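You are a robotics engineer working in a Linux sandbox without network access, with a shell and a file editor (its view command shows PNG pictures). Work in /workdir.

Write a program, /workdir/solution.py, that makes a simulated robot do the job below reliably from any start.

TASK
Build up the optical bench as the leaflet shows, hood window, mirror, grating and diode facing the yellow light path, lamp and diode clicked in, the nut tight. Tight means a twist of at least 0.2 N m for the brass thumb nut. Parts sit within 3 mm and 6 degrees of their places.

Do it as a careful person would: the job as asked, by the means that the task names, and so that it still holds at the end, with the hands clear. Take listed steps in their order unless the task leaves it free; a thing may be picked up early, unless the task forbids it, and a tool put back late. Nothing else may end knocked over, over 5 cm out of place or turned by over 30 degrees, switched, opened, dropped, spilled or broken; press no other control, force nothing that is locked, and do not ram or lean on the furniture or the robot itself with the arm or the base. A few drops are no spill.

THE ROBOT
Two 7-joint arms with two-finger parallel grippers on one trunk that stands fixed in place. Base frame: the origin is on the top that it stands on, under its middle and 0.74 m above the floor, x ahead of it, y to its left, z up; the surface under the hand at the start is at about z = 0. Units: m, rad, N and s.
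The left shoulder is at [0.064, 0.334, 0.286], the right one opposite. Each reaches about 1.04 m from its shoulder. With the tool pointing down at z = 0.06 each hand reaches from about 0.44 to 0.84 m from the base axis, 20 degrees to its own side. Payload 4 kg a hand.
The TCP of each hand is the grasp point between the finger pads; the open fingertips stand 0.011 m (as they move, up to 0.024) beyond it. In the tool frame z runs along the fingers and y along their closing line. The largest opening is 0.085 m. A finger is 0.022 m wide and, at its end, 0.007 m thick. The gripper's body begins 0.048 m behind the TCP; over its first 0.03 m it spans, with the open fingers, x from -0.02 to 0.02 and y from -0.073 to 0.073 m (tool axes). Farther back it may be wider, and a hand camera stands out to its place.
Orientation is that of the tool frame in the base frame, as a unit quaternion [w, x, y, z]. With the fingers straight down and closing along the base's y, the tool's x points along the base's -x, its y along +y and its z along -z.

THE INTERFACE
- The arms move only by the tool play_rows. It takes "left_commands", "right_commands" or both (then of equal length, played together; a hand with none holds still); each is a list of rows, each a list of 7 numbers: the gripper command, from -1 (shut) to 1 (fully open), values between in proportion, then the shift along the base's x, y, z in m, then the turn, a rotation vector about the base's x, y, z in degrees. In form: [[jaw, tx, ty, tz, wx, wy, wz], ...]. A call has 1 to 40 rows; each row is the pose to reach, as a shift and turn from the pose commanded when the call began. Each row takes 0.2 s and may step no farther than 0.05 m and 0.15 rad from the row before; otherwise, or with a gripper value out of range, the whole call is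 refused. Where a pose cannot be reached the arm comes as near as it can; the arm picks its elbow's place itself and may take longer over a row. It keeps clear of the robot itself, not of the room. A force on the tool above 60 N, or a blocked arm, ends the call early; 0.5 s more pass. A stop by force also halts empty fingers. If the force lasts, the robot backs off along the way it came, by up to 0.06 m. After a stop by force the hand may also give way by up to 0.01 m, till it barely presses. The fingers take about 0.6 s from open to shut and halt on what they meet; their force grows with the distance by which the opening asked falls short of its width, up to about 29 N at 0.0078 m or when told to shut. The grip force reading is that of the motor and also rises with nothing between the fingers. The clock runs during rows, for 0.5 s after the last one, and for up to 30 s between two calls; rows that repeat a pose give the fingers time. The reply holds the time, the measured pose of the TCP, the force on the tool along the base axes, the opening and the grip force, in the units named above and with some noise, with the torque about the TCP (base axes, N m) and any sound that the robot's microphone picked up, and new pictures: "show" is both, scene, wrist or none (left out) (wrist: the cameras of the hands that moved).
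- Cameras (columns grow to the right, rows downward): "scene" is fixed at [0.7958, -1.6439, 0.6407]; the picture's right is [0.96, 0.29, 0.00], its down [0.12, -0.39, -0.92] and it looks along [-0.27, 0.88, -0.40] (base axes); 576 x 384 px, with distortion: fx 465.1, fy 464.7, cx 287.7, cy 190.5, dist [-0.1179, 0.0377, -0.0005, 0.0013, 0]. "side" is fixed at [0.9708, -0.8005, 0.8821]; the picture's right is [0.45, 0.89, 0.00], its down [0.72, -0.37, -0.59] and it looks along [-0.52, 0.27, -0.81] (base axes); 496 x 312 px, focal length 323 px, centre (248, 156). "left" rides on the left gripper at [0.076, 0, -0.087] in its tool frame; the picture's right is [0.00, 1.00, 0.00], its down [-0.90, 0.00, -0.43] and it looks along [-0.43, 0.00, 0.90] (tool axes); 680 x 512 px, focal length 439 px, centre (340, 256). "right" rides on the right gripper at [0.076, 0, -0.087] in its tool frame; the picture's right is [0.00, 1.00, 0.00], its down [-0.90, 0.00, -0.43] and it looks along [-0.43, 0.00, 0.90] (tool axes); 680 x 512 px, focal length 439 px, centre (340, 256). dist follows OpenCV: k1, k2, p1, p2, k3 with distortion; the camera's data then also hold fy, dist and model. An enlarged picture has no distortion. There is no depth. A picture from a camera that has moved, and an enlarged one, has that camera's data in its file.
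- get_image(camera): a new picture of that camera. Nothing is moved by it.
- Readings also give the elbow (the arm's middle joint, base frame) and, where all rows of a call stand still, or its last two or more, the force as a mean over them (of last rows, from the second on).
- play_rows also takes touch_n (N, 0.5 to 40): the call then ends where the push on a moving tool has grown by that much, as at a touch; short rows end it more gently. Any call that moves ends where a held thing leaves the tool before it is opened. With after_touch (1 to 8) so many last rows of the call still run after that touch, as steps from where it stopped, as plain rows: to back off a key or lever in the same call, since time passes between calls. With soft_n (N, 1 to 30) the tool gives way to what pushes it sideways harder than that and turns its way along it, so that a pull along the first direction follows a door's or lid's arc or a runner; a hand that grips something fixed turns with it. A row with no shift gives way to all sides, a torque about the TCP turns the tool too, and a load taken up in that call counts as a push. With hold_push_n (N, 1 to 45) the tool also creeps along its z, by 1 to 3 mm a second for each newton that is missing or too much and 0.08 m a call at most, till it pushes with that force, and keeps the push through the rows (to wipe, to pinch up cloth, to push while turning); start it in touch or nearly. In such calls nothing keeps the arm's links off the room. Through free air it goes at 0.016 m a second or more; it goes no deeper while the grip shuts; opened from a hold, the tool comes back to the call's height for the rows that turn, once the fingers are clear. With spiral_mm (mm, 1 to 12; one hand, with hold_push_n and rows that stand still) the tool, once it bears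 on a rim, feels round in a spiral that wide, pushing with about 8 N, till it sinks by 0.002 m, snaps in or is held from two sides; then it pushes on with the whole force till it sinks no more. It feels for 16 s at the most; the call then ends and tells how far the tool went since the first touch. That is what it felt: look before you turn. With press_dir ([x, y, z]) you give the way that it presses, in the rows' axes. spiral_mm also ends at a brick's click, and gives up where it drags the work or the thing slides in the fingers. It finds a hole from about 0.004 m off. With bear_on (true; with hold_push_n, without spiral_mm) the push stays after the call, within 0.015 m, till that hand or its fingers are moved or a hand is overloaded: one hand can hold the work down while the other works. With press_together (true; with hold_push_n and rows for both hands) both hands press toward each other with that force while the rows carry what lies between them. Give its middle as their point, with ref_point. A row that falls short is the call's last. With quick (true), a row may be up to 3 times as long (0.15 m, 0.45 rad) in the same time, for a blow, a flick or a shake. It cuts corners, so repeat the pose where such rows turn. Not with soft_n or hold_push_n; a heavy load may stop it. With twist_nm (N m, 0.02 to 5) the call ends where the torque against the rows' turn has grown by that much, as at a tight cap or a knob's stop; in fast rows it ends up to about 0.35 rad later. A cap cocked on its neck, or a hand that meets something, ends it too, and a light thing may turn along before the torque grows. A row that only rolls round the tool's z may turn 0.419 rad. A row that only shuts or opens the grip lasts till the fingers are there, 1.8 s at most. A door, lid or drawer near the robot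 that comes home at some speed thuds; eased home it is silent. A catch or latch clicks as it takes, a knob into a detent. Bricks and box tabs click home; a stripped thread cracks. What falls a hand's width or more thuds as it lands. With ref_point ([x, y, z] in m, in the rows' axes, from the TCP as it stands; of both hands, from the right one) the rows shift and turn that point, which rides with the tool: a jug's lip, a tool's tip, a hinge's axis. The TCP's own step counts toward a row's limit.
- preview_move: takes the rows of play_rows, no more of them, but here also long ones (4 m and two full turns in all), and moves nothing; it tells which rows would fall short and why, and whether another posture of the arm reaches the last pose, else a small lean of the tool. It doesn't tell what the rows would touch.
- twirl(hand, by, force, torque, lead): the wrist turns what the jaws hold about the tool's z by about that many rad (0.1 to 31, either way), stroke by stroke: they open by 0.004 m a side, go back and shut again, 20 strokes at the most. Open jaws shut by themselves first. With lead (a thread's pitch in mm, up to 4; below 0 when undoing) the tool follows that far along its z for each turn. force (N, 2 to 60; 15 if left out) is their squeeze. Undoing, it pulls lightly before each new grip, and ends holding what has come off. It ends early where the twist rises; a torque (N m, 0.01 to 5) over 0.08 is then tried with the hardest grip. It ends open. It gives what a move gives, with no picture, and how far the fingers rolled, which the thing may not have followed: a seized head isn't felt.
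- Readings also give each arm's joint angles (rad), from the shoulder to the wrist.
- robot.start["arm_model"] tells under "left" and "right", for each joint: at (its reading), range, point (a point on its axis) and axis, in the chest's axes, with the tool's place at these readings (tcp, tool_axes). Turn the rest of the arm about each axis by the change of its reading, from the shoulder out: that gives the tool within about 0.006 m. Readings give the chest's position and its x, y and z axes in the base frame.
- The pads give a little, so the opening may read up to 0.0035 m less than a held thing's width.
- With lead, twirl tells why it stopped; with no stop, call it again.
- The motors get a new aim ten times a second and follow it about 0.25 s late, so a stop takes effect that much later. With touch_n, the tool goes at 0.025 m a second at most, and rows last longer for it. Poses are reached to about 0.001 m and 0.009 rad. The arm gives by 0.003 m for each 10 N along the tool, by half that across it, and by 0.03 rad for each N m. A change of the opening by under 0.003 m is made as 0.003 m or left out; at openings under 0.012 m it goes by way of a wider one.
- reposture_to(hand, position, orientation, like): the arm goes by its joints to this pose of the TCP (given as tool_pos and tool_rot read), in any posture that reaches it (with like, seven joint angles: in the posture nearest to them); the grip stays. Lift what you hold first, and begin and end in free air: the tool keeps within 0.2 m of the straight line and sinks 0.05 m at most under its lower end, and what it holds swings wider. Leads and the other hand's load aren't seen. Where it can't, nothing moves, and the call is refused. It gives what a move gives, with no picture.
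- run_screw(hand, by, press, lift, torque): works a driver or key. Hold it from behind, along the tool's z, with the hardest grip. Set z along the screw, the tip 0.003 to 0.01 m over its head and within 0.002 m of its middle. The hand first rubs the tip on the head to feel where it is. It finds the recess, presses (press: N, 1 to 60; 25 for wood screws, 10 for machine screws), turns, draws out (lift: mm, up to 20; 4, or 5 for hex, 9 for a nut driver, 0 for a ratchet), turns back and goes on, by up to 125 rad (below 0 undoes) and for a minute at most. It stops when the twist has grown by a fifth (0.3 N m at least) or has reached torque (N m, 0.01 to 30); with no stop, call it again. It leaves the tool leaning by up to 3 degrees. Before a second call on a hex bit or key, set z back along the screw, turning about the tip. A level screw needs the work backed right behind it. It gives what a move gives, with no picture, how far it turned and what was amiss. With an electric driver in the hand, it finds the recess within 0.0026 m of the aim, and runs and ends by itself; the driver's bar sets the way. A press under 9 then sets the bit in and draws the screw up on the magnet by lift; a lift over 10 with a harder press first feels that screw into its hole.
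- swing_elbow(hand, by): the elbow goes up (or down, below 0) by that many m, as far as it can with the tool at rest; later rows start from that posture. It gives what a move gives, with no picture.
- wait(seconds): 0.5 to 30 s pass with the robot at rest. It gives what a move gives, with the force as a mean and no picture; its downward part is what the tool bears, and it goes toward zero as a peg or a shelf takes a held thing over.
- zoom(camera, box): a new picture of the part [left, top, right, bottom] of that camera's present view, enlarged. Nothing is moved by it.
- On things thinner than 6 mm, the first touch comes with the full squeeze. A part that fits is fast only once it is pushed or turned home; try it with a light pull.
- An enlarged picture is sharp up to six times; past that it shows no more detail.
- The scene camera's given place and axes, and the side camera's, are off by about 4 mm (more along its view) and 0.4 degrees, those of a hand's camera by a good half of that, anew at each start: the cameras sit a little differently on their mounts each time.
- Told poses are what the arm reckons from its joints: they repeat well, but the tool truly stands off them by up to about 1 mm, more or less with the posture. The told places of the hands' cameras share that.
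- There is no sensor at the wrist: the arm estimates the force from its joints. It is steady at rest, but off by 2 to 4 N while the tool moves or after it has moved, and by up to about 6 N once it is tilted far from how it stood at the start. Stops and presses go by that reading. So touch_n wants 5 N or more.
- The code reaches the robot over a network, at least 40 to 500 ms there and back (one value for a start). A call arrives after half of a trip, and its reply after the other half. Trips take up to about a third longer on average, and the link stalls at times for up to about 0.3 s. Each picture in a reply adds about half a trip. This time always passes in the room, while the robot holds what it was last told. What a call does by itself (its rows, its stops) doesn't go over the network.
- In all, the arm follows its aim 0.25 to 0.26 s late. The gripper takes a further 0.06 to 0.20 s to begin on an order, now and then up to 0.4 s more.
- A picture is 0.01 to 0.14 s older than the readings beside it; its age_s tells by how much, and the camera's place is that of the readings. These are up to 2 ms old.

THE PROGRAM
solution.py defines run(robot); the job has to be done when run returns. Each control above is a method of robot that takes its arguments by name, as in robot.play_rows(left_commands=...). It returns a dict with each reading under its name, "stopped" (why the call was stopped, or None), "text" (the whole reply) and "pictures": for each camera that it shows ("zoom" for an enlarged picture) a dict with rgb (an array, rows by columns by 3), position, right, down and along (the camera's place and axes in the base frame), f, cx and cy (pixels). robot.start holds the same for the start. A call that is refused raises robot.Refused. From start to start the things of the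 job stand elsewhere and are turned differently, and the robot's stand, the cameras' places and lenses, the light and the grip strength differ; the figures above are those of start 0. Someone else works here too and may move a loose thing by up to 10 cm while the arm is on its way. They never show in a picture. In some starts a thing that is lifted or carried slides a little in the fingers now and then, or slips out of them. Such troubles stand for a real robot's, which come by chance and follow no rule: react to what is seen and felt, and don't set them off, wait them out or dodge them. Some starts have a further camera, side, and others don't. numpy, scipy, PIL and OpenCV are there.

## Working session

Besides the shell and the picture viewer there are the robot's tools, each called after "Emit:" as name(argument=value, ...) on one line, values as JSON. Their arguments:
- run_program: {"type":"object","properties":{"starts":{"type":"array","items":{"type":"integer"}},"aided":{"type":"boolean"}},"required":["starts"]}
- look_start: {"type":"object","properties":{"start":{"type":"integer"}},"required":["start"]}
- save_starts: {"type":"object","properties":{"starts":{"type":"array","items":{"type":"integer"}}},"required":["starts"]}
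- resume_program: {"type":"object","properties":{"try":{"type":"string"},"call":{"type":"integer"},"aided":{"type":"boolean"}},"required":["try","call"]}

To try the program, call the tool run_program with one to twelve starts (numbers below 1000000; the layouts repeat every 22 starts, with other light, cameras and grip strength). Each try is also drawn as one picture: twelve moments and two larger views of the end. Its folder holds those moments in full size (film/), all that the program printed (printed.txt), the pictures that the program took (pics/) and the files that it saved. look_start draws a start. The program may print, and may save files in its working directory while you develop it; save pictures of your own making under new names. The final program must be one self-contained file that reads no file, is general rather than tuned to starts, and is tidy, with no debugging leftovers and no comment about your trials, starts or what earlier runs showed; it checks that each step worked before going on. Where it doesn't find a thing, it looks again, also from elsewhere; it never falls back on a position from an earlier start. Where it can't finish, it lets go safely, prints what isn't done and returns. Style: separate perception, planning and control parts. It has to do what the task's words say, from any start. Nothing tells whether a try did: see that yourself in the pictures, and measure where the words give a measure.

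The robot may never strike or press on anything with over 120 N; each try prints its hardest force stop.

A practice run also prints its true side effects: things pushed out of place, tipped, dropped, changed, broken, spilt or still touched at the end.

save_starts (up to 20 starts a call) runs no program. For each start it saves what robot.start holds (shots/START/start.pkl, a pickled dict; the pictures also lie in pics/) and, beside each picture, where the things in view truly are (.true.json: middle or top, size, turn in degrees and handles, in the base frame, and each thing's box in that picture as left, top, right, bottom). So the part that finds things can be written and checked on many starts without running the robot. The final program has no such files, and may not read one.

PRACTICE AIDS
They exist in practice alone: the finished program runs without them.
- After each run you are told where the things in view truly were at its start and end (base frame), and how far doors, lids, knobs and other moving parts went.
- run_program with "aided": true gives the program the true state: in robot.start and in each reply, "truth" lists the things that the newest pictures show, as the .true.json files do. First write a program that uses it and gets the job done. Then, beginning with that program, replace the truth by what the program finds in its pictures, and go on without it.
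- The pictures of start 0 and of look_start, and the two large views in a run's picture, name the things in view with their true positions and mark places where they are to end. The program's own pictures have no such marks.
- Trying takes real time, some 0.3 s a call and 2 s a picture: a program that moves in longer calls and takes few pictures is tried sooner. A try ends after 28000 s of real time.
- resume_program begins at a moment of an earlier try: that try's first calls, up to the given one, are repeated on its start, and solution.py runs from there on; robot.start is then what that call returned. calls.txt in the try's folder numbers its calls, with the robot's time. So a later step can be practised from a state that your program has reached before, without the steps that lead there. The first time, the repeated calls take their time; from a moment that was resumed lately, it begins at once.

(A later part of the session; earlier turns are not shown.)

```bash
cd /workdir && cat dev/src/42_grasp.py dev/src/44_plan.py
```

```text
DOWN = np.diag([-1.0, 1.0, -1.0])
SPARE, HOVER, LIFT = 9 * MM, 70 * MM, 45 * MM
STEEPEST = np.radians(77)


def tilt_of(T):
    """How far tools lean from pointing straight down."""
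    return np.arccos(np.clip(-T[..., 2, 2], -1, 1))


def drawn_back(T, distance):
    """The tool poses drawn back along their fingers."""
    return shifted(T, -np.asarray(distance)[..., None] * rot(T)[..., 2])


def hand_balls(T, openings):
    """Balls that cover the hand at the tool poses and openings: centres, and radii with a margin."""
    sizes, index = np.unique(np.broadcast_to(np.round(np.minimum(openings, Hand.WIDEST) / MM), T.shape[:-2]), return_inverse=True)
    hands = [hand_at(size) for size in sizes] or [hand_at(0)]
    centres = np.array([hand.centres for hand in hands])[index.reshape(T.shape[:-2])]
    return carry(T, centres), hands[0].radii + np.where(hands[0].radii < 6 * MM, 0.5 * MM, 2 * MM)


def mass_centre(shape):
    cells = grid(*[np.arange(a + MM, b, 1.9 * MM) for a, b in zip(shape.corners.min(0), shape.corners.max(0))])
    return cells[shape.distance(cells) < 0].mean(0)


def pad_contacts(shape, R, tips):
    """Where pads with the axes R and their tips at these places (x, z) close on a shape.

    Gives the places of the two faces along y, the middle of the contact and how poor the hold is.
    Pads that stop short of a round part's widest line would squeeze it out.
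    """
    local, normals = shape.points @ R, shape.normals @ R
    flat = local[:, ::2]
    beyond = np.maximum(np.abs(flat[:, 0] - tips[:, :1]) - Hand.PAD_HALF, flat[:, 1] - tips[:, 1:])
    delicate = np.isin(shape.colours, [COLOURS.index(name) for name in ("glass", "rainbow", "copper")])
    faces, middles, poor = [], [], 0
    for side in (1, -1):
        face = np.where(beyond < 2 * MM, side * local[:, 1], -1).max(1)
        touch = shape.areas * ((beyond < -1.2 * MM) & (tips[:, 1:] - flat[:, 1] < Hand.PAD_LENGTH - 3 * MM)
                               & (side * normals[:, 1] > 0.95) & (side * local[:, 1] > face[:, None] - 0.4 * MM))
        area = touch.sum(1) + 1e-12
        middle, slope = touch @ flat / area[:, None], np.linalg.norm(touch @ normals[:, ::2], axis=1) / area
        spread = np.sqrt(np.maximum(touch @ dot(flat, flat) / area - dot(middle, middle), 1e-9))
        poor = poor + np.where((area > 8 * MM * MM) & (spread > 1.3 * MM) & (slope < 0.1),
                               1.3 * MM / spread + 9 * MM * MM / area + 5 * slope + 2.5 * (touch @ delicate > 0), np.inf)
        faces.append(side * face)
        middles.append(middle)
    return faces, np.mean(middles, 0), np.where(np.linalg.norm(middles[0] - middles[1], axis=1) < 3.5 * MM, poor, np.inf)


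def lean_cost(T, weight):
    tilt = tilt_of(T)
    return np.where(tilt < STEEPEST, weight * (tilt / np.radians(45)) ** 2 + 6 * np.maximum(tilt - 1.05, 0), np.inf)


def gap_cost(gaps, least):
    return np.where(gaps > least, np.clip(1 - gaps / (3 * MM), 0, None) ** 2, np.inf)


def table_gaps(T, openings):
    centres, radii = hand_balls(T, openings)
    return (centres[..., 2] - radii).min(-1)


def bare_costs(T, widths, least):
    """The cost of gripping at the tool poses over a bare table."""
    return lean_cost(T, 0.6) + gap_cost(table_gaps(T, widths), least)


class Grasps:
    """The ways to hold a part.

    T:      the tool's poses in the part's frame
    width:  the widths between the pads
    cost:   how poor the holds are
    bare:   for each of the part's rests, what it costs to have the hand there
    """

    def __init__(self, part):
        centre, found = mass_centre(part.shape), []
        for shape, axis, step in part.holds:
            angles = [0] if part.is_round and axis[2] else np.arange(0, 360, 15 if part is HOOD else 7.5)
            ways = spin(np.multiply.outer(np.radians(angles), axis)) @ (X if abs(axis[2]) > 0.01 else Z)
            found += [self._from_way(part, shape, centre, np.column_stack([cross(axis, way), axis, way]), step) for way in ways]
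        T, width, cost, bare = map(np.concatenate, zip(*filter(None, found)))
        good = cost < cost.min() + 6
        self.T, self.width, self.cost, self.bare = T[good], width[good], cost[good], bare[good].T

    @staticmethod
    def _from_way(part, shape, centre, R, step):
        """The best grasps on a shape within a part, with the tool's axes R."""
        across = np.linspace(-1, 1, 2 * round(6 / step) + 1) * (14 * MM if part is HOOD else 10 * MM)
        extent = shape.corners @ R[:, 2]
        depths = np.arange(extent.min() + 4 * MM, min(extent.min() + 0.044, extent.max() + 0.012), step * MM)
        tips = grid((centre if shape is part.shape else shape.middle) @ R[:, 0] + across, depths)
        (right, left), middle, poor = pad_contacts(shape, R, tips)
        cost = poor + np.linalg.norm(middle - (centre @ R)[::2], axis=1) / 0.06 + np.abs(middle[:, 0] - tips[:, 0]) / 0.05
        k = np.argsort(cost)[:np.isfinite(cost).sum()].repeat(2)
        if not len(k):
            return None
        width, is_flipped = right[k] - left[k], np.arange(len(k)) % 2
        places = np.column_stack([tips[k, 0], (right[k] + left[k]) / 2, tips[k, 1] - [hand_for(w).tip for w in width]])
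        T = pose(R * np.array([[1, 1, 1], [-1, -1, 1]])[is_flipped, None], places @ R.T)
        bare = bare_costs(part.rests[:, None] @ T, width, 0.8 * MM).T
        hands = [hand_balls(T, width + spare) for spare in (4 * MM, SPARE)]
        free = np.flatnonzero(np.all([(part.shape.field.at(centres) > radii).all(1) for centres, radii in hands], 0))
        kinds = np.column_stack([np.round(tips[k] / (5 * MM)), is_flipped, np.isfinite(bare), bare < 1.2])
        keep = free[np.unique(kinds[free], axis=0, return_index=True)[1]]
        return T[keep], width[keep], cost[k[keep]] + 0.4 * (width[keep] < 8 * MM), bare[keep]


def is_firm(part, widths):
    """Whether grips of these widths bear a push; the diode turns in a grip round its eye."""
    return (np.abs(widths - 14 * MM) > 2 * MM) | (part is not DIODE)


@functools.lru_cache(2)
def grasps_of(part):
    return Grasps(part)


def pinches(part, lying):
    """Tool poses of all turns and leans with a part's middle between the pads, the part's widths there, and costs.

    Such a grip may turn the part; it serves only to carry it to a better spot.
    """
    yaw, lean, aside, depth = grid(np.arange(24) * np.pi / 12, np.radians(np.arange(-60, 61, 10)), np.arange(-8, 9, 4) * MM,
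                                   np.array([0, 2, 4, 7, 10, 14][2 * (part.is_round or part is HOOD):]) * MM).T
    R, middle = about(2, yaw) @ about(1, lean) @ DOWN, carry(lying, part.shape.middle[None])[0]
    across = R[:, :, 1] @ (carry(lying, part.shape.corners) - middle).T
    widths = np.ptp(across, axis=1)
    tips = np.array([hand_at(round(width / MM)).tip for width in np.minimum(widths, Hand.WIDEST)])
    places = middle + (R @ np.column_stack([aside, across.max(1) - widths / 2, depth - tips])[..., None])[..., 0]
    costs = 30 * widths + (0.014 - depth) / 0.008 + np.abs(aside) / 0.008
    return pose(R, places), widths, np.where(widths < Hand.WIDEST - SPARE, costs, np.inf)


Pick = collections.namedtuple("Pick", "tool grip width spare cost is_pinch")


def level_spin(part, T):
    """A round part's pose, turned about its axis so that its y is level."""
    if part.is_round and abs(T[2, 2]) < 0.999:
        return T @ pose(about(2, np.arctan2(-T[2, 1], -T[2, 0])))
    return T


def cheapest(costs, exact, batch=96, most=4000):
    """The index and value of the least sum of costs and exact(indices), which is never below zero."""
    order, best = np.argsort(costs)[:min(np.isfinite(costs).sum(), most)], (None, np.inf)
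    for start in range(0, len(order), batch):
        index = order[start:start + batch]
        if costs[index[0]] >= best[1] - 0.05:
            break
        sums = costs[index] + exact(index)
        if sums.min() < best[1]:
            best = index[sums.argmin()], sums.min()
    return best


def shortest_way(costs, exact):
    """The cheapest chain of nodes from 0 to 1.  An edge's cost grows by exact(i, j) once it is looked at."""
    is_known = np.eye(len(costs), dtype=bool)
    while True:
        totals, before = dijkstra(costs, indices=0, return_predecessors=True)
        if np.isinf(totals[1]):
            return None
        chain = [1]
        while chain[0]:
            chain.insert(0, before[chain[0]])
        unknown = [edge for edge in zip(chain, chain[1:]) if not is_known[edge]]
        if not unknown:
            return chain
        i, j = unknown[-1]
        is_known[i, j] = is_known[j, i] = True
        costs[i, j] = costs[j, i] = costs[i, j] + exact(i, j)


class Planner:
    """Chooses grasps, places, views and routes for the working arm."""

    REGRASP = 3.0
    # Ever tighter margins: their extra cost, and in mm the spare opening, the least gap and the doubt in the relief.
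    MARGINS = ((0, 9, 0.5, 0), (2, 5.5, -0.3, 2), (4, 5.5, -0.3, 5), (8, 5, -1.2, 8))

    def __init__(self, scene, limb, idle_balls):
        self.scene, self.limb, self.rng = scene, limb, np.random.default_rng(0)
        heights = np.arange(0, 0.9, 0.05)
        uprights = np.vstack([grid([x], [y], heights[heights < top]) for x, y, top in ((0, 0, 0.9), (0.06, 0.33, 0.3), (0.06, -0.33, 0.3))])
        self.fixed = np.vstack([idle_balls[0], uprights]), np.append(idle_balls[1], np.full(len(uprights), 0.068))

    # ---- clearance and reach

    def _gaps(self, centres, radii, but=None, doubt=0.0):
        """The least gap of each group of balls to the things on the table and to the rest of the robot."""
        large = radii > 15 * MM
        bulk = centres[..., large, :]
        squares = dot(bulk, bulk)[..., None] - 2 * bulk @ self.fixed[0].T + dot(self.fixed[0], self.fixed[0])
        gaps = np.sqrt(np.maximum(squares, 0)) - self.fixed[1] - radii[large, None]
        return np.minimum(self.scene.gaps(centres, radii, but, doubt=doubt).min(-1), gaps.min((-1, -2), initial=1))

    def hand_gaps(self, T, openings, but=None, doubt=0.0):
        return self._gaps(*hand_balls(T, openings), but, doubt)

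    def part_gaps(self, part, T):
        return self._gaps(carry(T, part.shape.points[part.shape.order[:40]]), np.full(40, 3 * MM), part)

    def arm_gaps(self, q):
        centres, radii = self.limb.balls(q)
        return self._gaps(centres[..., 3:, :], radii[3:])

    def best_posture(self, T):
        """The best postures for the tool poses, and how awkward they are."""
        q = self.limb.postures(T)
        costs = self.limb.strain(q) + 0.8 * Limb.SWIVELS ** 2
        best = np.take_along_axis(q, costs.argmin(-1)[..., None, None], -2)[..., 0, :]
        return best, costs.min(-1) + 0.1 * np.isinf(costs).sum(-1)

    def reach_cost(self, T):
        q, costs = self.best_posture(T)
        return costs + gap_cost(self.arm_gaps(q) / 8, 0.5 * MM)

    def work_cost(self, part, T, widths, rise, least, spare=SPARE, doubt=0.0):
        """The cost of working at the tool poses: the open hand comes or goes along its fingers, the full one upright."""
        costs, widths = np.zeros(len(T)), np.broadcast_to(widths, len(T))
        for back, up, wider in ((0, 0, spare), (0, 0, 0), (HOVER, 0, spare), (0, rise, 0),
                                (0.012, 0, spare), (0.03, 0, spare), (0, 0.012, 0), (0, 0.03, 0)):
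            k = np.flatnonzero(np.isfinite(costs))
            gaps = self.hand_gaps(shifted(drawn_back(T[k], back), up * Z), widths[k] + wider, part, doubt)
            costs[k] = np.maximum(costs[k], gap_cost(gaps, least))
        for there in (T, drawn_back(T, HOVER), shifted(T, rise * Z)):
            k = np.flatnonzero(np.isfinite(costs))
            costs[k] += self.reach_cost(there[k]) / 2
        return costs

    # ---- grasps and places

    def seat_costs(self, part, grips, widths, leeway=0.0):
        """The cost of seating the part with each of the grips, and the part's pose for it."""
        twins = part.twins[::1 if len(grips) == 1 or not part.is_round else 2]
        seats = self.scene.bench @ part.seat @ twins
        T = seats[:, None] @ grips
        leans, widths = lean_cost(T, 1.0), np.broadcast_to(widths, T.shape[:2])
        costs = np.full(leans.shape, np.inf)
        for extra, _, least, doubt in self.MARGINS[:3]:
            k = np.isfinite(leans) & np.isinf(costs).all(0)
            costs[k] = leans[k] + 2 * extra + self.work_cost(
                part, T[k], widths[k], part.entry + 0.02, least * MM - leeway, doubt=doubt * MM)
        return costs.min(0), seats[costs.argmin(0)]

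    def prospects(self, part, aside):
        """For each grasp of a part, the cost of all that follows it; for each rest, the best grasp and all its cost."""
        grasps = grasps_of(part)
        seat, tilts = np.full(len(grasps.T), np.inf), np.round(np.degrees(tilt_of(grasps.T)) / 7.5)
        for tilt in range(11):
            tried = set()
            for usable in (np.ones(len(seat), bool), *np.isfinite(grasps.bare)):
                index = np.flatnonzero(usable & (tilts == tilt))
                tried.update(index[np.argsort(grasps.cost[index])[:14 if part.is_round else 70]])
            index = np.array(sorted(tried), int)
            if len(index):
                seat[index] = self.seat_costs(part, grasps.T[index], grasps.width[index])[0]
        if seat.min() > 4:
            pieces = np.array_split(np.arange(len(seat)), 30)
            seat = np.concatenate([self.seat_costs(part, grasps.T[index], grasps.width[index])[0] for index in pieces])
        onward = seat
        for _ in range(4):
            totals = grasps.bare + grasps.cost + onward + self.REGRASP
            onward = np.minimum(seat, (grasps.bare + totals.min(1)[:, None]).min(0))
        if part in self.scene.unsure:
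            totals[1:] = np.inf
        return (grasps.bare + totals.min(1)[:, None]).min(0) if aside else onward, totals

    def choose_grasp(self, part, onward, tool, failures):
        """The best way to pick up a part from the tool's present pose; None if there is none.

        Where the part lies too awkwardly for its grasps, it is a pinch.
        """
        grasps, lying = grasps_of(part), level_spin(part, self.scene.poses[part])
        frames = lying @ part.twins
        if part in self.scene.unsure:
            frames = np.array([lying, lying @ turned(pose(), np.pi * X, part.shape.middle)])
        which, index = np.nonzero(np.isfinite(onward) & (frames[:, 2, :3] @ grasps.T[:, :3, 2].T < -np.cos(STEEPEST))
                                  & (np.abs(frames[:, 2, :3] @ grasps.T[:, :3, 1].T) < 0.6))
        T, widths, costs = frames[which] @ grasps.T[index], grasps.width[index], (grasps.cost + onward)[index]
        lowered = shifted(T, -lowest(part.shape, lying) * Z)
        ideal = min(cheapest(costs, lambda k: bare_costs(lowered[k], widths[k], 0), most=20000)[1], 20) + self.REGRASP + 2
        pick = self._best_pick(part, T, grasps.T[index], widths, costs, tool, failures)
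        if pick is None or pick.cost > ideal + 2:
            T, widths, costs = pinches(part, lying)
            pick = self._best_pick(part, T, inverse(lying) @ T, widths, ideal + costs, tool, failures, pick, is_pinch=True)
        return pick

    def _best_pick(self, part, T, grips, widths, costs, tool, failures, best=None, is_pinch=False):
        """The best pick at one of the tool poses, unless the given one is better; the margins shrink till there is one.

        Poses near those at which grasps have failed count as worse.  The outstretched arm can hardly lift the cell.
        """
        away = angle_between(rot(T), rot(tool)) + 8 * np.linalg.norm(pos(drawn_back(T, HOVER)) - pos(tool), axis=1)
        stretch = np.hypot(*(pos(drawn_back(T, Limb.WRIST)) - self.limb.shoulder)[:, :2].T)
        costs = (costs + lean_cost(T, 0.6) + 2 * T[:, 2, 1] ** 2 + 0.06 * away + 0.5 * (away > 0.25)
                 + 40 * np.maximum(stretch - 0.66, 0) * (part is CELL) + sum(2.0 * (apart(T, failure) < 0.04) for failure in failures))
        for extra, spare, least, doubt in self.MARGINS:
            def exact(k):
                sums = self.work_cost(part, T[k], widths[k], LIFT, least * MM, spare * MM, doubt * MM)
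                if is_pinch:
                    sums += gap_cost(self.hand_gaps(T[k], widths[k] + spare * MM, None, doubt * MM), least * MM)
                    sums += gap_cost(self.hand_gaps(T[k], 0.7 * widths[k], part, doubt * MM), (least - 1) * MM)
                return sums

            k, cost = cheapest(np.where(costs + extra < (best.cost if best else np.inf), costs + extra, np.inf), exact, most=20000)
            if k is not None and (best is None or cost < best.cost):
                best = Pick(T[k], grips[k], widths[k], spare * MM, cost, is_pinch)
        return best

    def choose_place(self, part, grip, width, totals, tool, aside):
        """Where to put a held part: its pose there and whether that is its seat.  None if there is no such place."""
        seat_cost, seat = (a[0] for a in self.seat_costs(part, grip[None], width, 1.5 * MM))
        if aside:
            seat_cost = np.inf
        bare = bare_costs(part.rests[:, None] @ part.twins @ grip, width, -0.5 * MM)
        costs = bare.min(1) + totals.min(1)
        for k in np.argsort(costs):
            if costs[k] >= seat_cost:
                break
            rest = part.rests[k] @ part.twins[bare[k].argmin()]
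            spot = self._regrasp_spot(part, rest @ grip, width, part.rests[k], totals[k], tool)
            if spot is not None:
                return spot @ rest, False
        return (seat, True) if np.isfinite(seat_cost) else None

    def free_spots(self, part, hand, tool):
        """Frames on the table, of all turns, at which a part has room; and their costs, given the tool's pose in them."""
        scene, steps = self.scene, np.arange(-0.4, 0.4, 0.02)
        spots = grid(steps, steps, [0.0]) + pos(scene.bench) * (1, 1, 0)
        room = np.min([scene.gaps(spots + h * Z, 0.0, part, table=False) for h in (6 * MM, 20 * MM)], 0) - part.shape.reach
        edge = scene.relief.under(spots, scene.relief.table)
        costs = (np.where((room > 0) & (edge > 0.06) & scene.relief.under(spots, scene.relief.on_table), 0, np.inf)
                 + 30 * np.maximum(0.025 - room, 0) + 12 * np.maximum(0.13 - edge, 0)
                 + 10 * np.maximum(np.abs(np.hypot(*(spots - self.limb.shoulder)[:, :2].T) - 0.5) - 0.18, 0)
                 + 2 * np.linalg.norm(spots - pos(tool), axis=1) + 0.8 * np.linalg.norm(spots - pos(scene.bench), axis=1))
        places = pose(about(2, np.arange(16) * np.pi / 8), spots[:, None]).reshape(-1, 4, 4)
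        return places, costs.repeat(16) + 0.06 * angle_between(rot(places) @ rot(hand), rot(tool))

    def _regrasp_spot(self, part, hand, width, rest, totals, tool):
        """A free spot where a part can be set down in one of its rests and taken up anew."""
        grasps, (places, costs) = grasps_of(part), self.free_spots(part, hand, tool)
        order = np.argsort(totals)[:np.isfinite(totals).sum()]
        again = rest @ grasps.T[order]
        kinds = np.sort(np.unique(np.round(rot(again)[:, 2, ::2] * 5), axis=0, return_index=True)[1])[:5]

        def both_ways(k):
            down, up = self.work_cost(part, places[k] @ hand, width, LIFT, -0.6 * MM), np.full(len(k), self.REGRASP + 2)
            for kind in kinds:
                extra = totals[order[kind]] - totals[order[0]]
                i = np.flatnonzero(np.isfinite(down) & (up > extra + 0.5))
                up[i] = np.minimum(up[i], extra + self.work_cost(part, places[k[i]] @ again[kind], grasps.width[order[kind]], LIFT, 0.0))
            return down + up

        best, _ = cheapest(costs, both_ways)
        return None if best is None else places[best]

    def drop_off(self, part, grip, width, tool, onward=None):
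        """A tool pose, leaning as the present one does, at which a held part touches a free spot; None if none is.

        Given the costs of what follows each grasp, the spot suits the next grasp.
        """
        hand = shifted(tool, -carry(tool @ inverse(grip), part.shape.middle[None])[0] * (1, 1, 0)
                       - lowest(part.shape, tool @ inverse(grip)) * Z)
        hand = shifted(hand, max(3 * MM - table_gaps(hand, width + SPARE), 0) * Z)
        if onward is not None:
            grasps, rest = grasps_of(part), level_spin(part, hand @ inverse(grip))
            totals = bare_costs(rest @ grasps.T, grasps.width, 0) + grasps.cost + onward
            spot = self._regrasp_spot(part, hand, width, rest, totals, tool)
        else:
            places, costs = self.free_spots(part, hand, tool)
            best, _ = cheapest(costs, lambda k: self.work_cost(part, places[k] @ hand, width, LIFT, 0.0))
            spot = None if best is None else places[best]
        return None if spot is None else spot @ hand

    def round_nut(self, tool):
        """The tool poses of a stroke that turns the nut on its stud, or None.  A hand that can stand upright needs but one."""
        stud = pos(self.scene.bench @ NUT.seat)
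        for lean, sweep in ((0, 0), (0.35, 1.6), (0.5, 1.6), (0.65, 1.6), (0.5, 1.0), (0.65, 1.0), (0.8, 1.0)):
            R = (about(2, np.arange(24) * np.pi / 12)[:, None] @ about(1, np.unique([lean, -lean])) @ DOWN).reshape(-1, 3, 3)
            height = 4.5 * MM + 7 * MM * np.sin(lean) if sweep else 4 * MM + self.scene.misfit(NUT)[0][2]
            T = drawn_back(pose(R, stud + 8 * MM * R[:, :, 2] * (1, 1, 0) + height * Z), hand_for(NUT_WIDTH).tip)
            strokes = turned(T, -np.linspace(0, sweep, 1 + int(3 * sweep))[:, None, None] * Z, stud)
            costs = np.max([self.work_cost(NUT, T, NUT_WIDTH, 0.0, -MM) for T in strokes], 0) + 0.3 * angle_between(R, rot(tool))
            costs[np.abs(np.diff(self.best_posture(strokes)[0], axis=0)).max((0, 2), initial=0) > 2] = np.inf
            if np.isfinite(costs.min()):
                return strokes[:, costs.argmin()]
        return None

    # ---- routes

    def arrival(self, q, goal, then):
        """The best posture at a tool pose from which the arm can go on to further poses; None if there is none."""
        rows = np.concatenate([[goal] * 3, *(blend(a, b, np.arange(1, 4) / 3) for a, b in zip([goal, *then], then))])
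        postures, misses = (a[2:] for a in self.limb.track(self.limb.postures(goal), rows))
        room = self.limb.room(postures).min(0)
        costs = (8 * np.maximum(0.29 - room, 0) ** 2 + 0.8 * Limb.SWIVELS ** 2 + 0.1 * np.abs(postures[0] - q).max(-1)
                 + gap_cost(self.arm_gaps(postures).min(0) / 8, 0))
        costs[(misses.max(0) > 2 * MM) | (room < -0.04)] = np.inf
        return postures[0, costs.argmin()] if np.isfinite(costs.min()) else None

    def route(self, q, last, opening, load=None):
        """Postures between which the joints can go straight from q to the last one; None if no way is clear.

        A load is a part and the tool's pose in its frame.  It is kept low and over the table.
        """
        limb, relief = self.limb, self.scene.relief

        def gaps_at(postures):
            T = limb.tool(postures)
            gaps = np.minimum(self.hand_gaps(T, opening), self.arm_gaps(postures) + 4 * MM)
            return np.minimum(gaps, self.part_gaps(load[0], T @ inverse(load[1]))) if load else gaps

        ends, bases = np.array([q, last]), np.array([q, last, (q + last) / 2])
        raised = shifted(limb.tool(bases), np.multiply.outer([[0.03], [0.07], [0.13], [0.2], [0.3]], Z))
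        vias = limb.track(bases, raised)[0].reshape(-1, 7)
        vias = np.concatenate([vias, vias.repeat(3, 0) + self.rng.normal(0, 0.3, (3 * len(vias), 7))])
        nodes = np.concatenate([ends, vias[(limb.room(vias) > -0.04) & (gaps_at(vias) > 0.01)][:36]])
        end_gaps, end_tools = gaps_at(ends), limb.tool(ends)

        def risk(i, j):
            postures = limb.between(nodes[i], nodes[j])
            T, gaps = limb.tool(postures), gaps_at(postures)
            if (gaps < np.minimum((end_gaps - 1.5 * MM + 0.1 * apart(T[:, None], end_tools)).min(1), 0.01)).any():
                return np.inf
            fall = 0.6 * T[:, 2, 3] + 0.3 * (relief.under(pos(T), relief.table) < 0.05) if load else 0
            return (0.35 * np.clip(1 - gaps / 0.035, 0, None) ** 2 + 0.15 * (table_gaps(T, opening) < 0.06) + fall).sum()

        chain = shortest_way(1.2 + 3 * np.abs(nodes[:, None] - nodes).max(-1), risk)
        return chain and [stop for i, j in zip(chain, chain[1:]) for stop in self._stops(nodes[i], nodes[j])]

    def _stops(self, a, b):
        """Cuts the way between two postures in pieces on which the tool strays little from a straight line."""
        path = pos(self.limb.tool(np.linspace(a, b, 15)))
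        stray = np.linalg.norm(path - np.linspace(path[0], path[-1], 15), axis=1).max()
        if stray < 0.13 and path[:, 2].min() > path[[0, -1], 2].min() - 0.03:
            return [b]
        return self._stops(a, (a + b) / 2) + self._stops((a + b) / 2, b)


class Lookout:
    """Chooses poses for the open hand, one after the other, from which its camera shows a round area from new sides."""

    def __init__(self, planner, sample_view, centre, span, heights, rng, facing=None):
        count, camera = 3000, sample_view.camera
        offsets = grid(*[np.linspace(-span, span, 23 if span > 0.2 else 7)] * 2, [0.0])
        offsets = offsets[np.linalg.norm(offsets, axis=1) <= span]
        self.spots, self.weights = centre + offsets, 1.0 + 3 * (np.linalg.norm(offsets, axis=1) < 0.25 * span)
        lean, yaw, side = rng.uniform(-np.pi, np.pi, (3, count))
        places = heading(side) * max(0.8 * span, 0.8 * heights[1]) * np.sqrt(rng.random((count, 1)))
        T = pose(spin(heading(lean) * rng.uniform(0, 0.75, (count, 1))) @ about(2, yaw) @ DOWN,
                 centre * (1, 1, 0) + places + rng.uniform(*heights, (count, 1)) * Z)
        T = T[camera.pixels(T, self.spots[::len(offsets) // 30 + 1])[1].mean(1) > 0.1]
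        T = T[planner.best_posture(T)[1] < 0.9][:700]
        self.T = T[planner.hand_gaps(T, Hand.WIDEST) > 0.012]
        self.postures, self.costs = planner.best_posture(self.T)[0], np.minimum(planner.reach_cost(self.T), 2.5)
        uv, inside = camera.pixels(self.T, self.spots)
        column, row = np.moveaxis(np.clip(uv, 0, camera.size - 1).astype(int), -1, 0)
        ways = pos(self.T @ camera.mount)[:, None] - self.spots
        self.ways = unit(ways).astype(np.float32)
        self.worth = (inside & sample_view.past_hand[row, column]) * np.minimum(1, (heights[0] + 0.22) / np.linalg.norm(ways, axis=-1)) ** 3
        if facing is not None:
            self.worth *= np.clip(self.ways @ facing, 0, 0.6)

    def next(self, q):
        """The next pose for the arm at a posture; None if none shows anything."""
        gains = self.worth @ self.weights * (1 - 0.4 * self.costs) * (1 - 0.1 * np.abs(self.postures - q).max(-1))
        if gains.max(initial=0) <= 0:
            return None
        best = gains.argmax()
        seen = self.worth[best] > 0
        self.weights[seen] *= 0.65
        self.worth[:, seen] *= np.minimum(1, ((self.ways[:, seen] - self.ways[best, seen]) ** 2).sum(-1) / 0.3)
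        return self.T[best]

    def note(self, view):
        """Loses interest in the spots at which a view shows bare ground."""
        uv, _, shown = view.shows(self.spots)
        self.weights[shown & (sample(blurred(view.has("table", "floor"), 45), uv) > 0.9)] *= 0.4
```

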